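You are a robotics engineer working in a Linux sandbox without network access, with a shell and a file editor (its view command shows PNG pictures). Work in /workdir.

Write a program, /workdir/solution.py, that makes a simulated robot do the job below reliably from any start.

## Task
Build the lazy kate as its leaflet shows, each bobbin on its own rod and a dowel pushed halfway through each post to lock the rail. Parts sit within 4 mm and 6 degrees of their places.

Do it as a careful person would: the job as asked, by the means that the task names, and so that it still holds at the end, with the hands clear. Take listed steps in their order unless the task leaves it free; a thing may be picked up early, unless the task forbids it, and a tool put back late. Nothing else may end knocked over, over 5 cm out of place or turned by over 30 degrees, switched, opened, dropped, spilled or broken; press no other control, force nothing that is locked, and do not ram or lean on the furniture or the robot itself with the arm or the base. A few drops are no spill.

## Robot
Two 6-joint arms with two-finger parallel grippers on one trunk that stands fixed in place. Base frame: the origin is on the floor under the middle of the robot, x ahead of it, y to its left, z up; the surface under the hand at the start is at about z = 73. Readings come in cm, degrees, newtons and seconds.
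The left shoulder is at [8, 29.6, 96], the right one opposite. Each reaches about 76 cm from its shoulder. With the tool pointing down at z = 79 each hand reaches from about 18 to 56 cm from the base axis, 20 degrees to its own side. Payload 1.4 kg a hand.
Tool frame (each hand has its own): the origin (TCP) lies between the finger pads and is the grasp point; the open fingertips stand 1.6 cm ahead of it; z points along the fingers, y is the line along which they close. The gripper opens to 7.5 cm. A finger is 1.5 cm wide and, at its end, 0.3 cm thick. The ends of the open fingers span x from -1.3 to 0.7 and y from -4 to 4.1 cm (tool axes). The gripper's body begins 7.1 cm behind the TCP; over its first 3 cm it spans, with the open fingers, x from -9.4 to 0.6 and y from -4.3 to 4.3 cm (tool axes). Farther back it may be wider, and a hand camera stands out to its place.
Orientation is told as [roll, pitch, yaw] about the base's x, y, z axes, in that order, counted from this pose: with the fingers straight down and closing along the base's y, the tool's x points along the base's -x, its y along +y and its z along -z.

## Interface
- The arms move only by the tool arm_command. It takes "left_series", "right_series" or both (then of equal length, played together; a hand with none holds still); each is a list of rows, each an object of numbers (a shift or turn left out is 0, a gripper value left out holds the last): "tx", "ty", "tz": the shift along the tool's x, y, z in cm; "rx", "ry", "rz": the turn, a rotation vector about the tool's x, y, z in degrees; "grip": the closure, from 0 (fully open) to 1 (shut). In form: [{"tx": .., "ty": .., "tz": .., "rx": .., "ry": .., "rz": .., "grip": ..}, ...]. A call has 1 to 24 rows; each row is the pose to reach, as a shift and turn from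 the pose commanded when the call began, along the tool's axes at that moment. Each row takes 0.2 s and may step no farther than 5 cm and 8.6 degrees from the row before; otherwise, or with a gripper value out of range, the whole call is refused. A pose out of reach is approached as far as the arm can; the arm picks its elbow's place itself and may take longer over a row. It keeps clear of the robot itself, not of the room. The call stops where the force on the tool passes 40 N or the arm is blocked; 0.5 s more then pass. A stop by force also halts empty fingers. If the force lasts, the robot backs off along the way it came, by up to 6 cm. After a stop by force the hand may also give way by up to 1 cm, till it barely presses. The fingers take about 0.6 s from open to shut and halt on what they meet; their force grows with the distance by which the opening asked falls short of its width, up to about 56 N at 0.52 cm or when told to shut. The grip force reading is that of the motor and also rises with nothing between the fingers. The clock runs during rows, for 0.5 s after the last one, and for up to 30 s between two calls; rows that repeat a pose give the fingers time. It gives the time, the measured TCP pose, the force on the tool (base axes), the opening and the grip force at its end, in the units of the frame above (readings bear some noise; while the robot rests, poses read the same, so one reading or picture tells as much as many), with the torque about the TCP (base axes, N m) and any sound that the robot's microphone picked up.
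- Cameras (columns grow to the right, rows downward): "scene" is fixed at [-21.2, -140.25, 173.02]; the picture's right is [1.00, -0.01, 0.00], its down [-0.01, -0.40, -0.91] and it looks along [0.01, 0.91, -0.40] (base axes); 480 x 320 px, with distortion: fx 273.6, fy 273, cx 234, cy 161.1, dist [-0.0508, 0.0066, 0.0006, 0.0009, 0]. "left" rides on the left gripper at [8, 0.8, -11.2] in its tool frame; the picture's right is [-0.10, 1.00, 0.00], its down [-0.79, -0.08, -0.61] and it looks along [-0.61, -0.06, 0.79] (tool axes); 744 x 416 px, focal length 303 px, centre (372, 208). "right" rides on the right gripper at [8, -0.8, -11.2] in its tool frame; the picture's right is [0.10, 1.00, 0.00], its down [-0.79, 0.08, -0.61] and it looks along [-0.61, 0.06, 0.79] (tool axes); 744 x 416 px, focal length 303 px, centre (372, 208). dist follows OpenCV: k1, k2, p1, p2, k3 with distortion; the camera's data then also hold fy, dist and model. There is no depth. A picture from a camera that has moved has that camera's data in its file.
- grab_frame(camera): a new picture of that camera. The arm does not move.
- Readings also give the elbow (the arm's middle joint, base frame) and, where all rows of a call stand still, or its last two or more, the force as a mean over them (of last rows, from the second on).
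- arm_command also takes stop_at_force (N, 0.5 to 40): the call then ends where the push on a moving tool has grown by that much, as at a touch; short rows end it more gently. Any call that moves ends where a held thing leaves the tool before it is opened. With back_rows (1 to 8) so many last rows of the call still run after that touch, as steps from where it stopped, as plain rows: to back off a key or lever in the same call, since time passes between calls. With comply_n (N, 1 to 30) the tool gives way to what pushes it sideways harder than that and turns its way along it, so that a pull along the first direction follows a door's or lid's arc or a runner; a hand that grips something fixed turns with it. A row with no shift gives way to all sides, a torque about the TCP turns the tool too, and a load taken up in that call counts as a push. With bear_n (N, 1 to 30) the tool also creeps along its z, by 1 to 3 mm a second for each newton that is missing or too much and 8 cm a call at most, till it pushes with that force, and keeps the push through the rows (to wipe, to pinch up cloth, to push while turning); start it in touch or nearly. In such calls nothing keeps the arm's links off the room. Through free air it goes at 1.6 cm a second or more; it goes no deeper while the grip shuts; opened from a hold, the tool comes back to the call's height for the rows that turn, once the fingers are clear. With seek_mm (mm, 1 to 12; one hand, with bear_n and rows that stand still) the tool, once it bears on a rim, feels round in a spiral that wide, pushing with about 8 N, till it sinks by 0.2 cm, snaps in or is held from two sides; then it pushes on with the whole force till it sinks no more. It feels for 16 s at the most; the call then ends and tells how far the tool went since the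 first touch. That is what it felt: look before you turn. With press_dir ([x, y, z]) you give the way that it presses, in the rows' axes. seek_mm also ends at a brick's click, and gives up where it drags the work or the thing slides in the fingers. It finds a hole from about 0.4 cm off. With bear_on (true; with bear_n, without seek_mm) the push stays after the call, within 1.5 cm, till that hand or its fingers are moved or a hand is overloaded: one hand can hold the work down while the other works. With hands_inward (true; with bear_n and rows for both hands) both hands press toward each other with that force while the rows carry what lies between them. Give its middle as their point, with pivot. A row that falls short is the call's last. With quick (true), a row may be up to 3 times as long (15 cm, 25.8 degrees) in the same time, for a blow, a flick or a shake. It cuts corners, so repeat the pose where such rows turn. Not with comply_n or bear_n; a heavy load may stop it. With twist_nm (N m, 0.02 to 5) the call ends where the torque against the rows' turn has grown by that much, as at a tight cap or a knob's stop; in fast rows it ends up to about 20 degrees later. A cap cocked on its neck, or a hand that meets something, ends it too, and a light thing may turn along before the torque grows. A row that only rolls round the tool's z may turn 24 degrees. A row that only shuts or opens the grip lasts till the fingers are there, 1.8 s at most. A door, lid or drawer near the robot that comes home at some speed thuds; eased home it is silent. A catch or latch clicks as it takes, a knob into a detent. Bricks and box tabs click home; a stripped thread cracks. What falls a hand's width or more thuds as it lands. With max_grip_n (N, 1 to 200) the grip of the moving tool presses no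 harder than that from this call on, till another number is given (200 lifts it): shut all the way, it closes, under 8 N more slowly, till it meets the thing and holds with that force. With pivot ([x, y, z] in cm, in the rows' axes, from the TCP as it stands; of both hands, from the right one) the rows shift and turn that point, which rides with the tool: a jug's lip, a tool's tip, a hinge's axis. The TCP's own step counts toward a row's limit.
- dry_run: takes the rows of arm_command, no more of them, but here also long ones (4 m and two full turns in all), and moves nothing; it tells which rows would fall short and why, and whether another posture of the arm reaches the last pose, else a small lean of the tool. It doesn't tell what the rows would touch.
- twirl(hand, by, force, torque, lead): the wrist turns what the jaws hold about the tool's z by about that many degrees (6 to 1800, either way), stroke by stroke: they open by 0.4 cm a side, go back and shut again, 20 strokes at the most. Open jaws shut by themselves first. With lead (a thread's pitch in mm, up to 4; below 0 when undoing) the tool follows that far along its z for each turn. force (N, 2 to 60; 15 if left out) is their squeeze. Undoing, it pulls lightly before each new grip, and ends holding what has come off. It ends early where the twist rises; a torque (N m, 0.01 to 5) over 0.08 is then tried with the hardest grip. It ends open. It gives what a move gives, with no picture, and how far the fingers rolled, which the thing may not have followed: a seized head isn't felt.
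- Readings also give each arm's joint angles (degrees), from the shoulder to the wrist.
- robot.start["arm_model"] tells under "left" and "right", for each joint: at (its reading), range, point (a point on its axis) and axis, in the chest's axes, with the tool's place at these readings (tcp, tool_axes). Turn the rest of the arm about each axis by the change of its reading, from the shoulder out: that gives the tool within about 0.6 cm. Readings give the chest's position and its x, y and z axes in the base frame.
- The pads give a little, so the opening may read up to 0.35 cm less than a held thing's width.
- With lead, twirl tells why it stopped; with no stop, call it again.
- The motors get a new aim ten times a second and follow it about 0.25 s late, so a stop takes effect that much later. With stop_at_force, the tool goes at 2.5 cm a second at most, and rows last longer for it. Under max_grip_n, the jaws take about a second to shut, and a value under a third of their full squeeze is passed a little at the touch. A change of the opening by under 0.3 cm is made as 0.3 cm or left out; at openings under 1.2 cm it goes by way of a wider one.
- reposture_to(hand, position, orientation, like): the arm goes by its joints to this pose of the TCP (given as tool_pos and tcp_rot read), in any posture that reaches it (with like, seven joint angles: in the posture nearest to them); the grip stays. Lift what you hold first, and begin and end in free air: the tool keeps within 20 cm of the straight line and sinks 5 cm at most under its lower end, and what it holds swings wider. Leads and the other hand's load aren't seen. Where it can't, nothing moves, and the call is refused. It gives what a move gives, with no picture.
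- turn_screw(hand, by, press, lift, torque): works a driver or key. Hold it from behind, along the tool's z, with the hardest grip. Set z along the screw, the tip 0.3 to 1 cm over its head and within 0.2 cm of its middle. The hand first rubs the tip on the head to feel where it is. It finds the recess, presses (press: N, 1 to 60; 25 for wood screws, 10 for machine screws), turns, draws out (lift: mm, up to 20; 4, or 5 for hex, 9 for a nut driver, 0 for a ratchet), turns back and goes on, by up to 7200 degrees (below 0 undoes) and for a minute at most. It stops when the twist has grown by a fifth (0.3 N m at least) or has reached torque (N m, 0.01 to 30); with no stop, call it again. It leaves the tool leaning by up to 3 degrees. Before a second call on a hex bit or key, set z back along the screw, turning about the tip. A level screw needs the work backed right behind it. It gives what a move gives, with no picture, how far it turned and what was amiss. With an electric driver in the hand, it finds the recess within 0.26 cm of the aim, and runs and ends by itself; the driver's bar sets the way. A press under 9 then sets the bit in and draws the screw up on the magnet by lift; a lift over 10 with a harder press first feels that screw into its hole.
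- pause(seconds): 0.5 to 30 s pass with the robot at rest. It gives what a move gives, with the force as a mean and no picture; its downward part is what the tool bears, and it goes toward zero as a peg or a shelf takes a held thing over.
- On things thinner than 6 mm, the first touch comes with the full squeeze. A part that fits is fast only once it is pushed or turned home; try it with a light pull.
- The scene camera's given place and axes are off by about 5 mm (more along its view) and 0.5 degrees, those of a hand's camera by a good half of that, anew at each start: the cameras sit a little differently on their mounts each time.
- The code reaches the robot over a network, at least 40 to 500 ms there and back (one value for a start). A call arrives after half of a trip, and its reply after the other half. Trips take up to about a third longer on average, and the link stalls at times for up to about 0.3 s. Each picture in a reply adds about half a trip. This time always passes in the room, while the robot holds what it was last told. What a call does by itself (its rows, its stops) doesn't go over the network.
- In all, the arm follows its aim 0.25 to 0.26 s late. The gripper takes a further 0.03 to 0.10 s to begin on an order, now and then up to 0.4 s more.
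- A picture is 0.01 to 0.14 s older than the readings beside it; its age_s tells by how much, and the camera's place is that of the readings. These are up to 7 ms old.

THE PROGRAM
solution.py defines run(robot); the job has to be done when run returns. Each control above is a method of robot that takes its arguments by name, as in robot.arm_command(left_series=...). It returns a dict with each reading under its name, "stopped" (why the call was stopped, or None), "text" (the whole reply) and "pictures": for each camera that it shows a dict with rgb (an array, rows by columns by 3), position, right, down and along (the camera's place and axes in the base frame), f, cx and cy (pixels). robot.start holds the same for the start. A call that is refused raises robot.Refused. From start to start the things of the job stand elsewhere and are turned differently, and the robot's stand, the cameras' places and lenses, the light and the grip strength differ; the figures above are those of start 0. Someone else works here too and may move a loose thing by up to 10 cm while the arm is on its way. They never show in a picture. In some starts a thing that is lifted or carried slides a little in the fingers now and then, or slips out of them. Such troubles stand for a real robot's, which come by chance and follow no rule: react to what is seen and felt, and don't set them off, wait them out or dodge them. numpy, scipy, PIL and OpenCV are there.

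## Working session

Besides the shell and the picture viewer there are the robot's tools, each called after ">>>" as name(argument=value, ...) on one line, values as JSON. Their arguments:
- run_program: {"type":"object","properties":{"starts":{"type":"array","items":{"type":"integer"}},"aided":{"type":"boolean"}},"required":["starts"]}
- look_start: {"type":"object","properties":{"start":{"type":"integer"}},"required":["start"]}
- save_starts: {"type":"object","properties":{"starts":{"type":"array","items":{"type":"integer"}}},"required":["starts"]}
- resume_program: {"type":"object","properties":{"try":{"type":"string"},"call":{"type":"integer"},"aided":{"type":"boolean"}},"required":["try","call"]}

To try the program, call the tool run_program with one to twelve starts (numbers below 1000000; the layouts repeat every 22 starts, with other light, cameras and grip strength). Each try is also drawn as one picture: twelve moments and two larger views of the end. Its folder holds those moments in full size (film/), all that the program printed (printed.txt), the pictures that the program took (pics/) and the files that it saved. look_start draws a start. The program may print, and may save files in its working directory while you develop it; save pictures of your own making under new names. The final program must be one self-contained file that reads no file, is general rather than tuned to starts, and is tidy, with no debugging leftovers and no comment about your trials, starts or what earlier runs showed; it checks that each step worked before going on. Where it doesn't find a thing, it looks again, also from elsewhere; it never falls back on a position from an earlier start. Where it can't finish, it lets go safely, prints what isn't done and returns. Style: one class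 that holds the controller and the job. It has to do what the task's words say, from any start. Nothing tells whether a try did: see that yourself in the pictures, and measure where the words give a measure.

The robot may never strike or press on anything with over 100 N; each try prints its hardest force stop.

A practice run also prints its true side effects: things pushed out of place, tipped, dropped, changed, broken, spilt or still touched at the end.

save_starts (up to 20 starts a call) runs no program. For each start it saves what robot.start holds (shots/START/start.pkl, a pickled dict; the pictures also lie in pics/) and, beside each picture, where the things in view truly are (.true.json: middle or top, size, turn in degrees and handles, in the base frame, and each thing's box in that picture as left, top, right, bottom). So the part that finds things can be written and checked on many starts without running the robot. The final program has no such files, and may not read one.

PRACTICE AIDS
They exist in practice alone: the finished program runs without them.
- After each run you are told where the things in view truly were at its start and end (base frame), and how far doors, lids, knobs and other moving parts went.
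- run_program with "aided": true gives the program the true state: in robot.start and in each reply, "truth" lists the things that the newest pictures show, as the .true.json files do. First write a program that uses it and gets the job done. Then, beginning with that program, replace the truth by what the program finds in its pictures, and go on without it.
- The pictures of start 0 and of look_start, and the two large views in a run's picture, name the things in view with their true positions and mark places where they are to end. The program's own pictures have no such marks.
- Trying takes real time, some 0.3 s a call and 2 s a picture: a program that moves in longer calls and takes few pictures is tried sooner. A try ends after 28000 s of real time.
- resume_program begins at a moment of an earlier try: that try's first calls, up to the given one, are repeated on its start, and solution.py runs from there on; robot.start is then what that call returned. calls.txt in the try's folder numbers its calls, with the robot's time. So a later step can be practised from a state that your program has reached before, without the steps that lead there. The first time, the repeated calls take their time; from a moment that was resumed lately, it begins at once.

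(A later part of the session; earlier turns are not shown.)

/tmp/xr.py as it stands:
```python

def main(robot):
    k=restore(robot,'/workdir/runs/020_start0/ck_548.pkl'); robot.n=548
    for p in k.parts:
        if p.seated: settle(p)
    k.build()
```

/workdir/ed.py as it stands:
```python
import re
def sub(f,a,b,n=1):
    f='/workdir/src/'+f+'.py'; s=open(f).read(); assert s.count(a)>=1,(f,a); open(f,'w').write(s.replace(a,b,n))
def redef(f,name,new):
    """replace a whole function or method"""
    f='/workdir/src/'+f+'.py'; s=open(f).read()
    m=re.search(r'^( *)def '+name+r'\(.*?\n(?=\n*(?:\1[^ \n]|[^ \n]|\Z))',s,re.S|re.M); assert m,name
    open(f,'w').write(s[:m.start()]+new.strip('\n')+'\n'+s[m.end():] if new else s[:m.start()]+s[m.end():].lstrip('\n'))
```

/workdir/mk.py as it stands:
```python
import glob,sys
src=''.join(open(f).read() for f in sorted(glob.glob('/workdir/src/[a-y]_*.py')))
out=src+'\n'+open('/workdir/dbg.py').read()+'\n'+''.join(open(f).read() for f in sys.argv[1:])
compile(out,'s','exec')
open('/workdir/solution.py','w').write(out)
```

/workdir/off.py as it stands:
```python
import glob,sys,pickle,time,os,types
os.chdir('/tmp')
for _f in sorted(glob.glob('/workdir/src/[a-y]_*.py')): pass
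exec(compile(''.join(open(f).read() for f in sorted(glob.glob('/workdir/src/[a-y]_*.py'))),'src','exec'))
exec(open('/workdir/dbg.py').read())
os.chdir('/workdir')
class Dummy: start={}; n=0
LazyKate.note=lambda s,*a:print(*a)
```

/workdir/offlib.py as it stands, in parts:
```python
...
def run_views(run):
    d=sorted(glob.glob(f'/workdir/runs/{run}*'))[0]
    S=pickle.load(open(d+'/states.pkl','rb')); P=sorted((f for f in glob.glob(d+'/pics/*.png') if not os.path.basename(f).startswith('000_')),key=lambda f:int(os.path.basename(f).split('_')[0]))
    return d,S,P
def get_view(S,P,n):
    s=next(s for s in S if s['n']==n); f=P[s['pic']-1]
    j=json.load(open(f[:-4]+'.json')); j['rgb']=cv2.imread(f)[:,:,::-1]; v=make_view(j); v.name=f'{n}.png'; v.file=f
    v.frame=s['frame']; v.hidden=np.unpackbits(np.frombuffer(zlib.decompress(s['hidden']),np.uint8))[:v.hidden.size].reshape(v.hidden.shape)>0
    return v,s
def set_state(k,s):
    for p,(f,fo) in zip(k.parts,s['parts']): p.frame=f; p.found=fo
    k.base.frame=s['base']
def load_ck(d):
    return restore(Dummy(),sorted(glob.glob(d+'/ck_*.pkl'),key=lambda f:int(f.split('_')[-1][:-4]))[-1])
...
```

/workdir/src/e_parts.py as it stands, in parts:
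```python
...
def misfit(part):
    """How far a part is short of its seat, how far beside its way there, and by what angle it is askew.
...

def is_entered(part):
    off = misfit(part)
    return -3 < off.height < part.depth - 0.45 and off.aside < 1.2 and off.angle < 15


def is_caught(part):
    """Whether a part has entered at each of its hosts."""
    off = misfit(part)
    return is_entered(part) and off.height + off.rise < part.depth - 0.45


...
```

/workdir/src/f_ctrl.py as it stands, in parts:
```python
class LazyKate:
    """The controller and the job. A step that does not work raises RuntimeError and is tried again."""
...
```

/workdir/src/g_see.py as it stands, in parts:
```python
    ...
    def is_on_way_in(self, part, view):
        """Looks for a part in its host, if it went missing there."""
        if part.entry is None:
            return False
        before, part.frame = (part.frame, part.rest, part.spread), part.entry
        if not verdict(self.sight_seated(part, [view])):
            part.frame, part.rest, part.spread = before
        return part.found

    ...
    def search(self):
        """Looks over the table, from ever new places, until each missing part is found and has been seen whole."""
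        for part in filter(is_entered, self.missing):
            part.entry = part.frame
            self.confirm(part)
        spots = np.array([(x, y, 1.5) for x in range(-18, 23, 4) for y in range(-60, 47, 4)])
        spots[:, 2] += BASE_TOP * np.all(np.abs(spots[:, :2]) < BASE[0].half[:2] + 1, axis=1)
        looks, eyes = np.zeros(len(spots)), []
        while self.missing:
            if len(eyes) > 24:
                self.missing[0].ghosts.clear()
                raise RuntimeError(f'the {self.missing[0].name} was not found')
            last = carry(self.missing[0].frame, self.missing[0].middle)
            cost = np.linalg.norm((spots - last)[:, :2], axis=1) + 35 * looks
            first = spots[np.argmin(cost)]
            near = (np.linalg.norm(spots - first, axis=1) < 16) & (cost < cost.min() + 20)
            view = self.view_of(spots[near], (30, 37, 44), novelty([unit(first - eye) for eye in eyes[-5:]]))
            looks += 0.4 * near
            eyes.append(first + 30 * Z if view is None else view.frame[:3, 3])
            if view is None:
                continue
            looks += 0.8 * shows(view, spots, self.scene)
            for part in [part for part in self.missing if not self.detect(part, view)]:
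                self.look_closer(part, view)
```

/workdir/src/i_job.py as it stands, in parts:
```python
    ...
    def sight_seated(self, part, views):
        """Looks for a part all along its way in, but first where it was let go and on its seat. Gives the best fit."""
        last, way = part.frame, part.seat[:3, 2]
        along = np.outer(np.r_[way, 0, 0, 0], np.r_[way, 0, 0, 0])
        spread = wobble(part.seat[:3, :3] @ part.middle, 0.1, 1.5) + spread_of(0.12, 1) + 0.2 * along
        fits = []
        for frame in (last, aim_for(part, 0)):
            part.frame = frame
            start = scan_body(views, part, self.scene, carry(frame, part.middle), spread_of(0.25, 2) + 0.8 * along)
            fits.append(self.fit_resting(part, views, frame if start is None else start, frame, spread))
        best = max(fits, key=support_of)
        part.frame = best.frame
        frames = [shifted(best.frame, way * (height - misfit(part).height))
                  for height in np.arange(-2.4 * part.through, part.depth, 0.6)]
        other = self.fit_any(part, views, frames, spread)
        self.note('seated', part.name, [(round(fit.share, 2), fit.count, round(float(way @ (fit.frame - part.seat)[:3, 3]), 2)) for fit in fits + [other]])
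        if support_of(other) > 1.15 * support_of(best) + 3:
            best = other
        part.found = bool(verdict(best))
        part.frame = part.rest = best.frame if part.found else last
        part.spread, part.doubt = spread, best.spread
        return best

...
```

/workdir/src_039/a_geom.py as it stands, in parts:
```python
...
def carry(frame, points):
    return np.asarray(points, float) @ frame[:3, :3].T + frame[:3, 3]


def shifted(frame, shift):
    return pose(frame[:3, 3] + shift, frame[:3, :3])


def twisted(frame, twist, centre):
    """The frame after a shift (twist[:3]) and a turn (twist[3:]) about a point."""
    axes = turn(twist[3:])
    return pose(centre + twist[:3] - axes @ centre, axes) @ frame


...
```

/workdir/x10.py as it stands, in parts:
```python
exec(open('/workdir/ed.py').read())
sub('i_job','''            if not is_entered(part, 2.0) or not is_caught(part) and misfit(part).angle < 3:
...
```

```bash
cd /workdir; cat offlib.py; cat src/c_vision.py | sed -n 150,344p
```

```text
exec(open('/workdir/off.py').read())
import json
def layout(s):
    st=pickle.load(open(f'/workdir/shots/{s}/start.pkl','rb'))
    r=Dummy(); r.start=st
    k=LazyKate(r)
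    T=json.load(open(f'/workdir/shots/{s}/pics/000_scene.true.json'))['things']
    for c in ('left','right'): T+=json.load(open(f'/workdir/shots/{s}/pics/000_{c}.true.json'))['things']
    g=[t for t in T if 'dowel' in t['name']]; K=np.array((g[0]['centre'][0]+12.5,max(t['centre'][1] for t in g)+24,73.9))
    for a in k.arms: a.foot=pose(-K); locate(a)
    k.unknown=[]; k.K=K
    for p in k.parts:
        if not p.loose: continue
        key={'rail':'top rail','peg':'tension peg'}.get(p.name,p.name.split()[0]+' plying')
        t=next((t for t in T if key in t['name']),None)
        if t is None: print('no truth',p.name); p.found=True; continue
        c=np.array(t['centre'])-K
        if p.name=='rail': R=turn((0,0,t['yaw']+90))
        elif t['tilt']: R=turn((0,0,t['yaw']+90))@turn((0,90,0))
        else: R=np.eye(3)
        p.frame=p.rest=pose(c,R)@pose(-p.middle); p.found=True; p.spread=LYING
    return k
def put(arm,tool):
    arm.read_joints=joints_for(arm,tool); arm.read=reading_for(arm,joints_for(arm,tool)); arm.read_joints=backward(arm.linkage,arm.read); locate(arm)
def tdesc(tool):
    z=tool[:3,2]; return 'tilt %.0f head %.0f'%(np.degrees(np.arccos(-z[2])),np.degrees(np.arctan2(z[1],z[0])))
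import zlib
def run_views(run):
    d=sorted(glob.glob(f'/workdir/runs/{run}*'))[0]
    S=pickle.load(open(d+'/states.pkl','rb')); P=sorted((f for f in glob.glob(d+'/pics/*.png') if not os.path.basename(f).startswith('000_')),key=lambda f:int(os.path.basename(f).split('_')[0]))
    return d,S,P
def get_view(S,P,n):
    s=next(s for s in S if s['n']==n); f=P[s['pic']-1]
    j=json.load(open(f[:-4]+'.json')); j['rgb']=cv2.imread(f)[:,:,::-1]; v=make_view(j); v.name=f'{n}.png'; v.file=f
    v.frame=s['frame']; v.hidden=np.unpackbits(np.frombuffer(zlib.decompress(s['hidden']),np.uint8))[:v.hidden.size].reshape(v.hidden.shape)>0
    return v,s
def set_state(k,s):
    for p,(f,fo) in zip(k.parts,s['parts']): p.frame=f; p.found=fo
    k.base.frame=s['base']
def load_ck(d):
    return restore(Dummy(),sorted(glob.glob(d+'/ck_*.pkl'),key=lambda f:int(f.split('_')[-1][:-4]))[-1])
_d=open('/workdir/dev.py').read(); exec(_d[_d.index('def draw('):])
def level_at(place,bodies): return 30 - cast(bodies, np.array([place[0], place[1], 30.0]), -Z[None])[0][0]
            edge = solid_outline(solid, carry(inverse(frame), eye), spacing * np.linalg.norm(local) / view.focal)
            rows.append(np.column_stack([carry(frame, edge[:, :3]), edge[:, 3:6] @ frame[:3, :3].T,
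                                         edge[:, 6:9] @ frame[:3, :3].T, edge[:, 9],
                                         np.tile([*TONES[solid.colour], label, solid.bevel], (len(edge), 1))]))
    rows = np.vstack(rows)
    pixels, depth = project(view, rows[:, :3])
    keep = (depth > 2) & in_sight(view, pixels)
    facing = np.linalg.norm(cross(rows[:, 3:6], unit(rows[:, :3] - eye)), axis=1)
    keep &= np.diff(np.floor(np.cumsum(np.minimum(1.3 * facing, 1))), prepend=0) > 0
    rows, pixels = rows[keep], pixels[keep]
    points, kind = rows[:, :3], rows[:, 9].astype(int)
    normal = unit(project(view, points + 0.01 * rows[:, 3:6])[0] - pixels)[:, ::-1] * (1, -1)
    normal *= np.sign(((project(view, points + 0.01 * rows[:, 6:9])[0] - pixels) * normal).sum(1, keepdims=True))
    count, distance = len(points), np.linalg.norm(points - eye, axis=1)
    beyond = pixels + (2 + 0.45 * rows[:, 14] * view.focal / distance)[:, None] * normal
    reach, tones, owner = cast(scene, eye, rays_of(view, np.vstack([pixels, beyond, pixels - 2 * normal])))
    reach = np.where(owner.reshape(3, count) == rows[:, 13], distance, reach.reshape(3, count))
    behind = tones[count:2 * count]
    contrast = rows[:, 10:13] - behind
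    motley = np.all(behind == TONES['paper'], 1) | np.all(behind == TONES['room'], 1)
    kind[(kind == 0) & motley & (np.abs(contrast[:, 0]) < 0.2)] = 1
    contrast[kind == 2] = (-0.5, 0, 0)
    strength = np.linalg.norm(contrast, axis=1)
    keep = (reach[0] > distance - 0.45) & (reach.min(0) > distance - 1.0)
    keep &= (kind == 1) | (strength > 0.12)
    either = (kind == 1) | (strength < 0.35) & (np.abs(contrast[:, 0]) < 0.1)
    contrast[kind == 1] = (1, 0, 0)
    return SimpleNamespace(points=points[keep], normal=normal[keep], kind=kind[keep], contrast=unit(contrast[keep]),
                           strength=np.where(kind == 1, 0.25, strength)[keep], either=either[keep])


def sample(image, pixels):
    """The image at fractional pixels, given as rows by columns by 2."""
    return cv2.remap(image, pixels.astype(np.float32), None, cv2.INTER_LINEAR, borderMode=cv2.BORDER_REPLICATE)


def edge_scores(edges, steps):
    """How well steps in tone (edges by places by 3) match the contrast expected at each edge, from 0 to 1."""
    match = np.maximum(np.einsum('nsc,nc->ns', steps, edges.contrast), edges.either[:, None] * np.abs(steps[..., 0]))
    return match / (match + 0.25 * edges.strength[:, None] + 0.04)


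def find_edges(view, edges, width):
    """Searches across each expected edge. Gives the pixel found and how sure it is."""
    pixels = project(view, edges.points)[0]
    offsets = np.arange(-width - 3, width + 3.1, 0.5)
    line = pixels[:, None] + offsets[:, None] * edges.normal[:, None]
    aside = edges.normal[:, None, ::-1] * (0.7, -0.7)
    tones = sample(view.tone, line)
    colours = (sample(view.rgb, line + aside) + sample(view.rgb, line - aside) + sample(view.rgb, line)) / 3
    scores = edge_scores(edges, tones[:, 4:-8] - tones[:, 8:-4])
    peak = np.pad((scores[:, 1:-1] >= scores[:, :-2]) & (scores[:, 1:-1] > scores[:, 2:]), ((0, 0), (1, 1)))
    best = np.argmax(scores * peak * np.exp(-0.5 * (offsets[6:-6] / (1.3 * width)) ** 2), 1)
    rows = np.arange(len(best))
    window = colours[rows[:, None], best[:, None] + np.arange(1, 12)]
    step = window[:, :2].mean(1) - window[:, -2:].mean(1)
    slope = np.einsum('nsc,nc->ns', window[:, :-2] - window[:, 2:], step)
    slope = np.maximum(slope - 0.3 * slope.max(1, keepdims=True), 0) + 1e-6
    offset = offsets[best + 6] + slope @ np.linspace(-2, 2, 9) / slope.sum(1)
    found = pixels + offset[:, None] * edges.normal
    return found, (scores * peak)[rows, best] * in_sight(view, found)


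def edge_slopes(view, edges, points, centre):
    """How far each edge moves across itself, in pixels, for each part of a twist of its body about a point."""
    local = (points - view.frame[:3, 3]) @ view.frame[:3, :3]
    inward = -(edges.normal * local[:, :2]).sum(1) / local[:, 2]
    slope = (np.column_stack([edges.normal, inward]) * view.focal / local[:, 2:]) @ view.frame[:3, :3].T
    return np.hstack([slope, np.radians(cross(points - centre, slope))])


def thinned(edges, count):
    pick = np.linspace(0, len(edges.points) - 1, min(len(edges.points), count)).astype(int)
    return SimpleNamespace(**{name: values[pick] for name, values in vars(edges).items()})


def edge_support(view, edges, spots, stride):
    """How well a view supports each of many placings of some edges (edges by placings by 2)."""
    across = stride * edges.normal[:, None]
    scores = edge_scores(edges, sample(view.tone, spots - across) - sample(view.tone, spots + across))
    return np.where(edges.kind == 1, 0.3, 1.0) @ np.where(in_sight(view, spots), scores, 0.3)


def best_shift(view, edges, width):
    """The shift in pixels, up to a width, at which the expected edges match the picture best."""
    edges, stride = thinned(edges, 260), 1.5 if width < 12 else 2.5
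    steps = np.arange(-(width // stride), width // stride + 1) * stride
    shifts = np.stack(np.meshgrid(steps, steps), -1).reshape(-1, 2)
    support = edge_support(view, edges, project(view, edges.points)[0][:, None] + shifts, stride)
    return shifts[np.argmax(support / len(edges.points) - 0.035 * ((shifts / width) ** 2).sum(1))]


def fit_twist(sightings, centre, offset, spread, width):
    """The twist about a point that lays edges onto what views show, held to a prior.

    sightings: pairs of a view and edges. The prior puts the twist at -offset, with the covariance spread.
    Gives the twist, its covariance and, for each sighting, which edges were found where they should be.
    """
    found = [find_edges(view, edges, width) for view, edges in sightings]
    prior = np.linalg.inv(spread)
    twist, agree, information = np.zeros(6), [], prior
    for scale in np.geomspace(max(0.7 * width, 1.0), max(0.2 * width, 0.7), 5):
        information, pull, agree = prior.copy(), -prior @ (twist + offset), []
        motion = twisted(np.eye(4), twist, centre)
        for (view, edges), (pixels, sure) in zip(sightings, found):
            points = carry(motion, edges.points)
            miss = ((pixels - project(view, points)[0]) * edges.normal).sum(1)
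            weight = np.clip((sure - 0.2) / 0.35, 0, 1) * np.array([1.0, 0.3, 1.5])[edges.kind]
            weight = weight / (1 + (miss / scale) ** 2) ** 2 / scale ** 2
            slopes = edge_slopes(view, edges, points, centre)
            information += slopes.T @ (slopes * weight[:, None])
            pull += slopes.T @ (weight * miss)
            agree.append((np.abs(miss) < 1.2) & (sure > 0.3))
        twist = twist + np.linalg.solve(information, pull)
    return twist, np.linalg.inv(information), agree


def spread_of(shift, angle):
    """Covariance of a twist from its deviations."""
    return np.diag(np.r_[np.broadcast_to(shift, 3), np.broadcast_to(angle, 3)] ** 2.0)


def wobble(lever, shift, angle):
    """Covariance of the twist about a point when a body moves and turns about a pivot; lever leads from it there."""
    transfer = np.eye(6)
    transfer[:3, 3:] = np.radians(cross(np.eye(3), np.asarray(lever, float))).T
    return transfer @ spread_of(shift, angle) @ transfer.T


def share_found(sightings, agree):
    """The share of outline points that were found, creases left out, and how many were looked for."""
    flags = np.concatenate([ok[edges.kind != 1] for (_, edges), ok in zip(sightings, agree)] + [np.zeros(0, bool)])
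    return (flags.mean() if len(flags) else 0.0), len(flags)


def fit_camera(view, bodies, scene, spread, search):
    """Corrects a view's pose by the edges of bodies whose places are known. search is in pixels."""
    guess = view.frame
    result = SimpleNamespace(share=0.0, count=0, spread=spread)
    edges = outline(view, bodies, scene)
    if len(edges.points) < 20:
        return result
    right, down = best_shift(view, edges, search) / view.focal
    view.frame = view.frame @ pose(axes=turn(np.degrees([down, -right, 0]) * 0.85))
    for width in [w for w in (14, 9) if w < search] + [6, 4, 2.5, 2]:
        edges = outline(view, bodies, scene)
        if len(edges.points) < 20:
            break
        centre = view.frame[:3, 3]
        twist, result.spread, agree = fit_twist([(view, edges)], centre, -twist_between(guess, view.frame, centre),
                                                spread, width)
        view.frame = inverse(twisted(np.eye(4), twist, centre)) @ view.frame
        result.share, result.count = share_found([(view, edges)], agree)
    return result


def fit_body(views, thing, scene, frame, guess, spread):
    """Fits a body's pose to its edges in some views, from a frame on. A spread about its middle ties it to a guess."""
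    moved = body(thing.name, thing.solids, frame)
    scene = without(scene, [thing]) + [moved]
    bars = BARS.get(as_seen(thing.solids[0], frame, Z).colour, PLAIN_BARS)
    result = SimpleNamespace(share=0.0, count=0, spread=spread, frame=frame, bars=bars)
    for width in (7, 4.5, 3, 2, 2):
        sightings = [(view, outline(view, [moved], scene, 3.0)) for view in views]
        sightings = [(view, edges) for view, edges in sightings if len(edges.points) > 3]
        if not sightings:
            break
        centre = carry(moved.frame, thing.middle)
        offset = twist_between(guess, moved.frame, carry(guess, thing.middle))
        twist, result.spread, agree = fit_twist(sightings, centre, offset, spread, width)
        result.frame = moved.frame = twisted(moved.frame, twist, centre)
        result.share, result.count = share_found(sightings, agree)
    return result


def scan_body(views, thing, scene, centre, spread):
    """Tries many twists about a point, drawn from a spread. Gives the best pose, if it clearly beats the body's own."""
    scene = without(scene, [thing]) + [thing]
    sightings = [(view, thinned(outline(view, [thing], scene, 3.0), 130)) for view in views]
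    sightings = [(view, edges) for view, edges in sightings if len(edges.points) > 3]
    if not sightings:
        return None
    random, best = np.random.default_rng(0), np.zeros(6)
    for scale, stride, count in ((1.5, 2.5, 4000), (0.3, 1.5, 600)):
        twists = best + random.multivariate_normal(np.zeros(6), spread, count) * random.uniform(0, scale, (count, 1))
        twists[:2] = np.zeros(6), best
        turns, total = Rotation.from_rotvec(twists[:, 3:], degrees=True).as_matrix(), 0
        for view, edges in sightings:
            points = (turns @ (edges.points - centre).T).transpose(2, 0, 1) + centre + twists[:, :3]
            total = total + edge_support(view, edges, project(view, points)[0], stride)
        winner = np.argmax(total)
        best = twists[winner]
    return twisted(thing.frame, best, centre) if total[winner] > 1.06 * total[0] + 1 else None
```

```bash
cd /workdir; python - <<'E'
exec(open('/workdir/ed.py').read())
sub('e_parts','''def is_entered(part):
    off = misfit(part)
    return -3 < off.height < part.depth - 0.45 and off.aside < 1.2 and off.angle < 15
''','''def is_lined_up(part):
    off = misfit(part)
    return off.height > -3 and off.aside < 1.2 and off.angle < 15


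def is_entered(part):
    return is_lined_up(part) and misfit(part).height < part.depth - 0.45
''')
sub('g_see','''        for part in filter(is_entered, self.missing):''','''        for part in filter(is_lined_up, self.missing):''')
sub('g_see','''"""Looks for a part in its host, if it went missing there."""''','''"""Looks for a part in its host, if it went missing there or right before it."""''')
sub('i_job','''        frames = [shifted(best.frame, way * (height - misfit(part).height))
                  for height in np.arange(-2.4 * part.through, part.depth, 0.6)]
''','''        shifts = np.outer(np.arange(-2.4 * part.through, part.depth, 0.6) - misfit(part).height, way)
        frames = [twisted(best.frame, np.r_[shift, tilt * X], carry(best.frame, part.middle))
                  for shift, tilt in product(shifts, (0, -4, 4) if len(part.hosts) > 1 else [0])]
''')
E
cat > t69.py <<'E'
exec(open('/workdir/offlib.py').read())
d,S,P=run_views('040_start147'); k=load_ck(d)
LazyKate.note=lambda s,*a:print('  ',*a)
rail=k.parts[11]
s0=next(s for s in S if s['n']==527)
for ns in ([531],[533],[535],[537],[539],[541],[543],[533,535],[531,533]):
    V=[]
    for n in ns:
        v,s=get_view(S,P,n); v.arm=k.left if s['side']=='left' else k.right; V.append(v)
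    set_state(k,s); rail.frame=s0['parts'][11][0]; t=time.time()
    print(ns,is_lined_up(rail)); f=k.sight_seated(rail,V); print('   ->',rail.found,round(f.share,2),f.count,vars(misfit(rail)),is_caught(rail),round(time.time()-t,1))
E
python t69.py
```

```text
[531] True
   seated rail [(0.0, 0, 5.0), (1.0, 8, -0.07), (1.0, 8, -0.02)]
   -> False 1.0 8 {'height': 5.0011036796748325, 'aside': 0.23007859018415797, 'angle': 0.5958839981844275, 'rise': 0.07143446525315637} False 0.4
[533] True
   seated rail [(0.39, 134, 2.22), (0.96, 145, 1.31), (0.96, 145, 1.31)]
   -> True 0.96 145 {'height': 1.3060187696309824, 'aside': 0.07349062495019601, 'angle': 5.267962190612792, 'rise': 1.1747559496227975} True 0.7
[535] True
   seated rail [(0.29, 68, 2.73), (0.95, 79, 1.31), (0.95, 79, 1.31)]
   -> True 0.95 79 {'height': 1.3080591294509798, 'aside': 0.08516788227423246, 'angle': 5.2729691327258275, 'rise': 1.1755528190197186} True 0.5
[537] True
   seated rail [(0.0, 0, 5.0), (0.0, 0, 2.58), (0.0, 0, 0.6)]
   -> False 0.0 0 {'height': 5.0011036796748325, 'aside': 0.23007859018415797, 'angle': 0.5958839981844275, 'rise': 0.07143446525315637} False 0.2
[539] True
   seated rail [(0.26, 99, 2.01), (0.94, 124, 1.29), (0.94, 124, 1.29)]
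   -> True 0.94 124 {'height': 1.293158264682717, 'aside': 0.0677737030389083, 'angle': 5.294975089852572, 'rise': 1.1803246999244992} True 0.6
[541] True
   seated rail [(0.92, 24, 1.61), (1.0, 21, 1.06), (0.96, 24, 1.52)]
   -> True 0.92 24 {'height': 1.6084479836825425, 'aside': 0.43418536808331476, 'angle': 5.366010939609276, 'rise': 1.1236024387437975} True 0.4
[543] True
   seated rail [(0.15, 27, 3.77), (0.26, 19, 0.62), (0.83, 12, 1.34)]
   -> False 0.83 12 {'height': 5.0011036796748325, 'aside': 0.23007859018415797, 'angle': 0.5958839981844275, 'rise': 0.07143446525315637} False 0.5
[533, 535] True
   seated rail [(0.32, 210, 2.24), (0.96, 224, 1.31), (0.96, 224, 1.31)]
   -> True 0.96 224 {'height': 1.306710262186642, 'aside': 0.07780013253339507, 'angle': 5.2873699483853915, 'rise': 1.1791566177928718} True 1.4
[531, 533] True
   seated rail [(0.34, 140, 2.25), (0.96, 154, 1.3), (0.96, 154, 1.3)]
   -> True 0.96 154 {'height': 1.3034703576661322, 'aside': 0.08567401074507451, 'angle': 5.34074771705539, 'rise': 1.1913793130856039} True 1.1
```

```bash
cd /workdir; python - <<'E'
exec(open('/workdir/ed.py').read())
sub('i_job','''        shifts = np.outer(np.arange(-2.4 * part.through, part.depth, 0.6) - misfit(part).height, way)
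        frames = [twisted(best.frame, np.r_[shift, tilt * X], carry(best.frame, part.middle))
                  for shift, tilt in product(shifts, (0, -4, 4) if len(part.hosts) > 1 else [0])]
''','''        frames = [shifted(best.frame, way * (height - misfit(part).height))
                  for height in np.arange(-2.4 * part.through, part.depth, 0.6)]
''')
E
cat res.py; ls runs/040_start147/*.pkl; sed -n 525,532p runs/040_start147/calls.txt | cut -c1-150
```

```text
# res.py RUN CALL : builds solution.py that resumes from that checkpoint
import sys,glob,subprocess
d=glob.glob(f'/workdir/runs/{sys.argv[1]}*')[0]
open('/tmp/xr.py','w').write(f'''
def main(robot):
    k=restore(robot,'{d}/ck_{sys.argv[2]}.pkl'); robot.n={sys.argv[2]}
    for p in k.parts:
        if p.seated: settle(p)
    {sys.argv[3] if len(sys.argv)>3 else 'k.build()'}
''')
subprocess.run(['python','/workdir/mk.py','/tmp/xr.py'])
runs/040_start147/ck_105.pkl
runs/040_start147/ck_1057.pkl
runs/040_start147/ck_180.pkl
runs/040_start147/ck_215.pkl
runs/040_start147/ck_245.pkl
runs/040_start147/ck_283.pkl
runs/040_start147/ck_320.pkl
runs/040_start147/ck_384.pkl
runs/040_start147/ck_419.pkl
runs/040_start147/ck_455.pkl
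runs/040_start147/ck_489.pkl
runs/040_start147/ck_6.pkl
runs/040_start147/ck_723.pkl
runs/040_start147/ck_75.pkl
runs/040_start147/ck_845.pkl
runs/040_start147/ck_937.pkl
runs/040_start147/ck_985.pkl
runs/040_start147/states.pkl
525 1069.0 s arm_command
526 1069.3 s grab_frame
527 1069.9 s grab_frame
528 1073.6 s arm_command
529 1076.0 s pause
530 1079.0 s arm_command
531 1079.4 s grab_frame
532 1082.6 s arm_command
```

```bash
cd /workdir; awk -F'[][]' '$2>=735 && $2<=968' runs/040_start144/notes.txt | grep -vE "anchor|route|detect" | grep -E "PLAN|pin|TROUBLE|sight dowel|STOP|GRIP|miss|held|NUDGE" | cut -c1-220 | head -90
```

```text
[739] TROUBLE the dowel slipped in the left hand
[747] pin dowel False 23 7 [(0.62, 24), (1.0, 20)] [-1.41 15.55  1.65] [-1.    0.   -0.01]
[749] PLAN dowel left 8.5 grip [0.68 1.17 3.96] toolz [ 0.26 -0.83 -0.49] drop None stop [[-0.5  -0.87  0.  ]
[752] sight dowel False 0.46 68 [ 0.07 -0.21  0.31 -0.07  0.08  1.29]
[758] pin dowel False 26 5 [(0.56, 36), (0.0, 0)] [7.23 0.12 3.12] [ 0.61 -0.79 -0.08]
[760] pin dowel False 12 -3 [(0.85, 20), (0.0, 0)] [ 0.36 14.99  0.35] [-1.   -0.01 -0.  ]
[762] pin dowel False 23 10 [(0.93, 27), (0.0, 0)] [-5.36  3.24  0.8 ] [ 0. -1. -0.]
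[766] pin dowel False 22 8 [(0.86, 28), (0.0, 0)] [-5.35  1.58  0.84] [ 0. -1. -0.]
[771] pin dowel False 10 1 [(0.81, 16), (0.0, 0)] [ 2.31 15.33  0.9 ] [-0.99  0.    0.15]
[787] pin dowel False 42 9 [(0.93, 41), (0.77, 26)] [-5.77  5.22  1.91] [ 0. -1.  0.]
[787] PLAN dowel left 5.8 grip [0.35 1.31 0.44] toolz [ 0.75 -0.26 -0.61] drop 0.0 stop None
[789] sight dowel False 0.48 64 [-0.48 -0.05 -0.16 -0.24  0.   -0.25]
[795] pin dowel False 65 -15 [(0.94, 54), (1.0, 41)] [8.4  4.97 1.5 ] [-0.91 -0.02  0.41]
[795] PLAN dowel left 7.8 grip [1.11 0.3  6.4 ] toolz [ 0.19 -0.08 -0.98] drop None stop [[-1.    0.    0.  ]
[798] sight dowel None 0.0 0 [-0.  0.  0.  0.  0.  0.]
[800] sight dowel None 0.0 0 [-0.  0.  0.  0.  0.  0.]
[801] t=1674.5 left n=6 {'stop_at_force': 15} tool=[6.22 5.56 6.8 ] F=[5.5, 0.0, 7.7] gap=2.51 STOP stopped in row 4 (left hand): the force on the tool changed by as much as was asked; the commanded pose now lies on the 
[801] miss [ 0.93 -0.3   2.84]
[802] GRIP FAILED 0.0 0.7
[809] pin dowel False 40 19 [(0.49, 37), (0.94, 52)] [9.42 4.81 1.06] [-0.93 -0.01  0.38]
[810] pin dowel False 50 18 [(0.94, 52), (0.74, 38)] [9.42 4.8  1.12] [-0.91 -0.01  0.41]
[810] PLAN dowel
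[810] TROUBLE no hand can get at the dowel
[814] pin dowel False 18 15 [(0.82, 40), (0.16, 37)] [9.24 2.56 0.51] [-0.61 -0.79  0.05]
[816] pin dowel False 51 -11 [(1.0, 41), (0.91, 33)] [8.41 4.84 1.54] [ 0.91  0.01 -0.41]
[820] PLAN dowel left 3.4 grip [ 0.81 -0.81 -0.  ] toolz [ 0.19 -0.05 -0.98] drop 0.0 stop None
[822] sight dowel None 0.0 0 [-0. -0.  0.  0.  0.  0.]
[824] sight dowel None 0.0 0 [-0. -0.  0.  0.  0.  0.]
[825] t=1731.5 left n=6 {'stop_at_force': 15} tool=[6.36 4.94 6.82] F=[4.7, -0.2, 4.6] gap=2.51 STOP stopped in row 4 (left hand): the force on the tool changed by as much as was asked; the commanded pose now lies on the
[825] miss [1.04 0.15 2.76]
[826] GRIP FAILED 0.0 0.7
[834] pin dowel False 17 9 [(0.35, 34), (0.56, 54)] [-0.75 15.9   2.22] [-1.   -0.01  0.08]
[844] pin dowel False 34 -11 [(0.82, 17), (0.97, 31)] [8.36 4.83 1.49] [ 0.92  0.04 -0.39]
[844] PLAN dowel
[844] TROUBLE no hand can get at the dowel
[856] pin dowel False 18 10 [(0.88, 32), (0.0, 0)] [8.   1.46 3.35] [ 0.75 -0.66 -0.03]
[858] pin dowel False 14 0 [(0.86, 22), (0.0, 0)] [-1.09 15.11  0.57] [ 1.   -0.01 -0.03]
[866] pin dowel False 41 12 [(0.7, 23), (0.98, 43)] [8.42 4.79 1.49] [-0.91 -0.    0.42]
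[868] PLAN dowel left 2.7 grip [1.11 0.3  6.4 ] toolz [ 0.18 -0.07 -0.98] drop 0.0 stop None
[871] sight dowel None 0.0 0 [ 0. -0. -0.  0.  0.  0.]
[873] sight dowel None 0.0 0 [ 0. -0. -0.  0.  0.  0.]
[874] t=1845.1 left n=6 {'stop_at_force': 15} tool=[6.26 4.99 6.84] F=[3.6, -1.0, 3.9] gap=2.51 STOP stopped in row 4 (left hand): the force on the tool changed by as much as was asked; the commanded pose now lies on the
[874] miss [0.89 0.14 2.84]
[875] GRIP FAILED 0.0 0.7
[885] pin dowel False 40 -2 [(0.96, 23), (0.97, 37)] [8.44 4.78 1.51] [ 0.91  0.01 -0.42]
[885] PLAN dowel left 1.5 grip [ 0.81 -0.81 -0.  ] toolz [ 0.18  0.04 -0.98] drop 0.0 stop None
[887] t=1876.6 left n=5  tool=[ 5.02  4.87 14.31] F=[-1.3, -0.3, 14.5] gap=2.51 STOP stopped in row 3 (left hand): the force on the tool passed its limit at 53 N (the readings are from after the stop); the commanded pose
[887] TROUBLE the left arm did not arrive: stopped in row 3 (left hand): the force on the tool passed its limit at 53 N (the readings are from after the stop); the commanded pose is now the measured one
[891] PLAN dowel left 0.6 grip [ 0.81 -0.81 -0.  ] toolz [ 0.18  0.04 -0.98] drop 0.0 stop None
[894] sight dowel None 0.0 0 [ 0. -0.  0.  0.  0.  0.]
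[895] t=1892.8 left n=5 {'stop_at_force': 15} tool=[ 5.36  3.81 10.05] F=[6.0, -0.5, 4.2] gap=2.51 STOP stopped in row 2 (left hand): the force on the tool changed by as much as was asked; the commanded pose now lies on 
[896] PLAN dowel left -0.2 grip [ 0.81 -0.81 -0.  ] toolz [ 0.18  0.04 -0.98] drop 0.0 stop None
[899] sight dowel None 0.0 0 [ 0. -0.  0.  0.  0.  0.]
[900] t=1908.2 left n=5 {'stop_at_force': 15} tool=[ 5.35  4.02 10.07] F=[4.3, 0.0, 4.6] gap=2.51 STOP stopped in row 2 (left hand): the force on the tool changed by as much as was asked; the commanded pose now lies on t
[901] PLAN dowel left -1.0 grip [ 0.81 -0.81 -0.  ] toolz [ 0.18  0.04 -0.98] drop 0.0 stop None
[904] sight dowel None 0.0 0 [ 0. -0.  0.  0.  0.  0.]
[905] t=1923.6 left n=5 {'stop_at_force': 15} tool=[ 5.25  3.92 10.06] F=[3.8, -0.6, 5.5] gap=2.51 STOP stopped in row 3 (left hand): the force on the tool changed by as much as was asked; the commanded pose now lies on 
[906] PLAN dowel left -1.8 grip [ 0.81 -0.81 -0.  ] toolz [ 0.18  0.04 -0.98] drop 0.0 stop None
[909] sight dowel None 0.0 0 [ 0. -0.  0.  0.  0.  0.]
[910] t=1939.6 left n=5 {'stop_at_force': 15} tool=[6.26 4.52 7.56] F=[3.0, -0.8, -1.5] gap=2.51 STOP stopped in row 5 (left hand): the force on the tool changed by as much as was asked; the commanded pose now lies on th
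[911] PLAN dowel left -2.6 grip [ 0.81 -0.81 -0.  ] toolz [ 0.18  0.04 -0.98] drop 0.0 stop None
[914] sight dowel None 0.0 0 [ 0. -0.  0.  0.  0.  0.]
[915] t=1955.2 left n=5 {'stop_at_force': 15} tool=[ 5.32  3.96 10.09] F=[-0.8, 1.3, 3.6] gap=2.51 STOP stopped in row 3 (left hand): the force on the tool changed by as much as was asked; the commanded pose now lies on 
[916] PLAN dowel left -3.4 grip [ 0.81 -0.81 -0.  ] toolz [ 0.18  0.04 -0.98] drop 0.0 stop None
[919] sight dowel None 0.0 0 [ 0. -0.  0.  0.  0.  0.]
[920] t=1971.2 left n=5 {'stop_at_force': 15} tool=[6.26 4.62 7.84] F=[-0.5, -0.3, 1.4] gap=2.51 STOP stopped in row 5 (left hand): the force on the tool changed by as much as was asked; the commanded pose now lies on th
[921] PLAN dowel left -4.2 grip [ 0.81 -0.81 -0.  ] toolz [ 0.18  0.04 -0.98] drop 0.0 stop None
[924] sight dowel None 0.0 0 [ 0. -0.  0.  0.  0.  0.]
[925] t=1987.5 left n=5 {'stop_at_force': 15} tool=[6.26 4.69 7.52] F=[1.7, -0.7, -1.0] gap=2.51 STOP stopped in row 5 (left hand): the force on the tool changed by as much as was asked; the commanded pose now lies on th
[926] PLAN dowel left -5.0 grip [ 0.81 -0.81 -0.  ] toolz [ 0.18  0.04 -0.98] drop 0.0 stop None
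[929] sight dowel None 0.0 0 [ 0. -0.  0.  0.  0.  0.]
[930] t=2003.8 left n=5 {'stop_at_force': 15} tool=[6.27 4.55 7.92] F=[1.6, -0.4, 1.6] gap=2.51 STOP stopped in row 5 (left hand): the force on the tool changed by as much as was asked; the commanded pose now lies on the
[931] PLAN dowel left -5.8 grip [ 0.81 -0.81 -0.  ] toolz [ 0.18  0.04 -0.98] drop 0.0 stop None
[934] sight dowel None 0.0 0 [ 0. -0.  0.  0.  0.  0.]
[935] t=2020.0 left n=5 {'stop_at_force': 15} tool=[6.16 4.61 7.55] F=[1.4, -1.1, -1.3] gap=2.51 STOP stopped in row 5 (left hand): the force on the tool changed by as much as was asked; the commanded pose now lies on th
[936] PLAN dowel left -6.6 grip [ 0.81 -0.81 -0.  ] toolz [ 0.18  0.04 -0.98] drop 0.0 stop None
[939] sight dowel None 0.0 0 [ 0. -0.  0.  0.  0.  0.]
[941] sight dowel None 0.0 0 [ 0. -0.  0.  0.  0.  0.]
[942] t=2039.3 left n=6 {'stop_at_force': 15} tool=[6.32 4.54 5.44] F=[6.6, -2.3, 4.6] gap=2.51 STOP stopped in row 5 (left hand): the force on the tool changed by as much as was asked; the commanded pose now lies on the
[942] miss [0.62 0.08 1.46]
[943] GRIP FAILED 0.0 0.7
[945] TROUBLE the dowel could not be picked up
[949] pin dowel False 20 9 [(0.77, 35), (0.19, 37)] [8.86 3.23 0.85] [-0.77 -0.61  0.16]
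[951] pin dowel False 48 -11 [(0.95, 38), (0.84, 32)] [8.45 4.91 1.56] [ 0.92  0.01 -0.39]
[955] PLAN dowel left -2.7 grip [ 1.11 -0.3  -0.  ] toolz [ 0.21 -0.07 -0.98] drop None stop [[  0.5   -0.87   0.  ]
[957] sight dowel None 0.0 0 [ 0.  0. -0.  0.  0.  0.]
[958] t=2075.2 left n=5 {'stop_at_force': 15} tool=[6.23 5.35 8.36] F=[0.8, 0.4, 0.3] gap=2.51 STOP stopped in row 4 (left hand): the force on the tool changed by as much as was asked; the commanded pose now lies on the 
[959] PLAN dowel left -3.4 grip [ 1.11 -0.3  -0.  ] toolz [ 0.21 -0.07 -0.98] drop None stop [[ 1.    0.   -0.  ]
[961] t=2091.8 left n=21  tool=[ 4.93  4.36 14.58] F=[-4.2, 1.4, 4.4] gap=2.51 STOP stopped in row 20 (left hand): the force on the tool passed its limit at 50 N (the readings are from after the stop); the commanded pose
[961] TROUBLE the left arm did not arrive: stopped in row 20 (left hand): the force on the tool passed its limit at 50 N (the readings are from after the stop); the commanded pose is now the measured one
```

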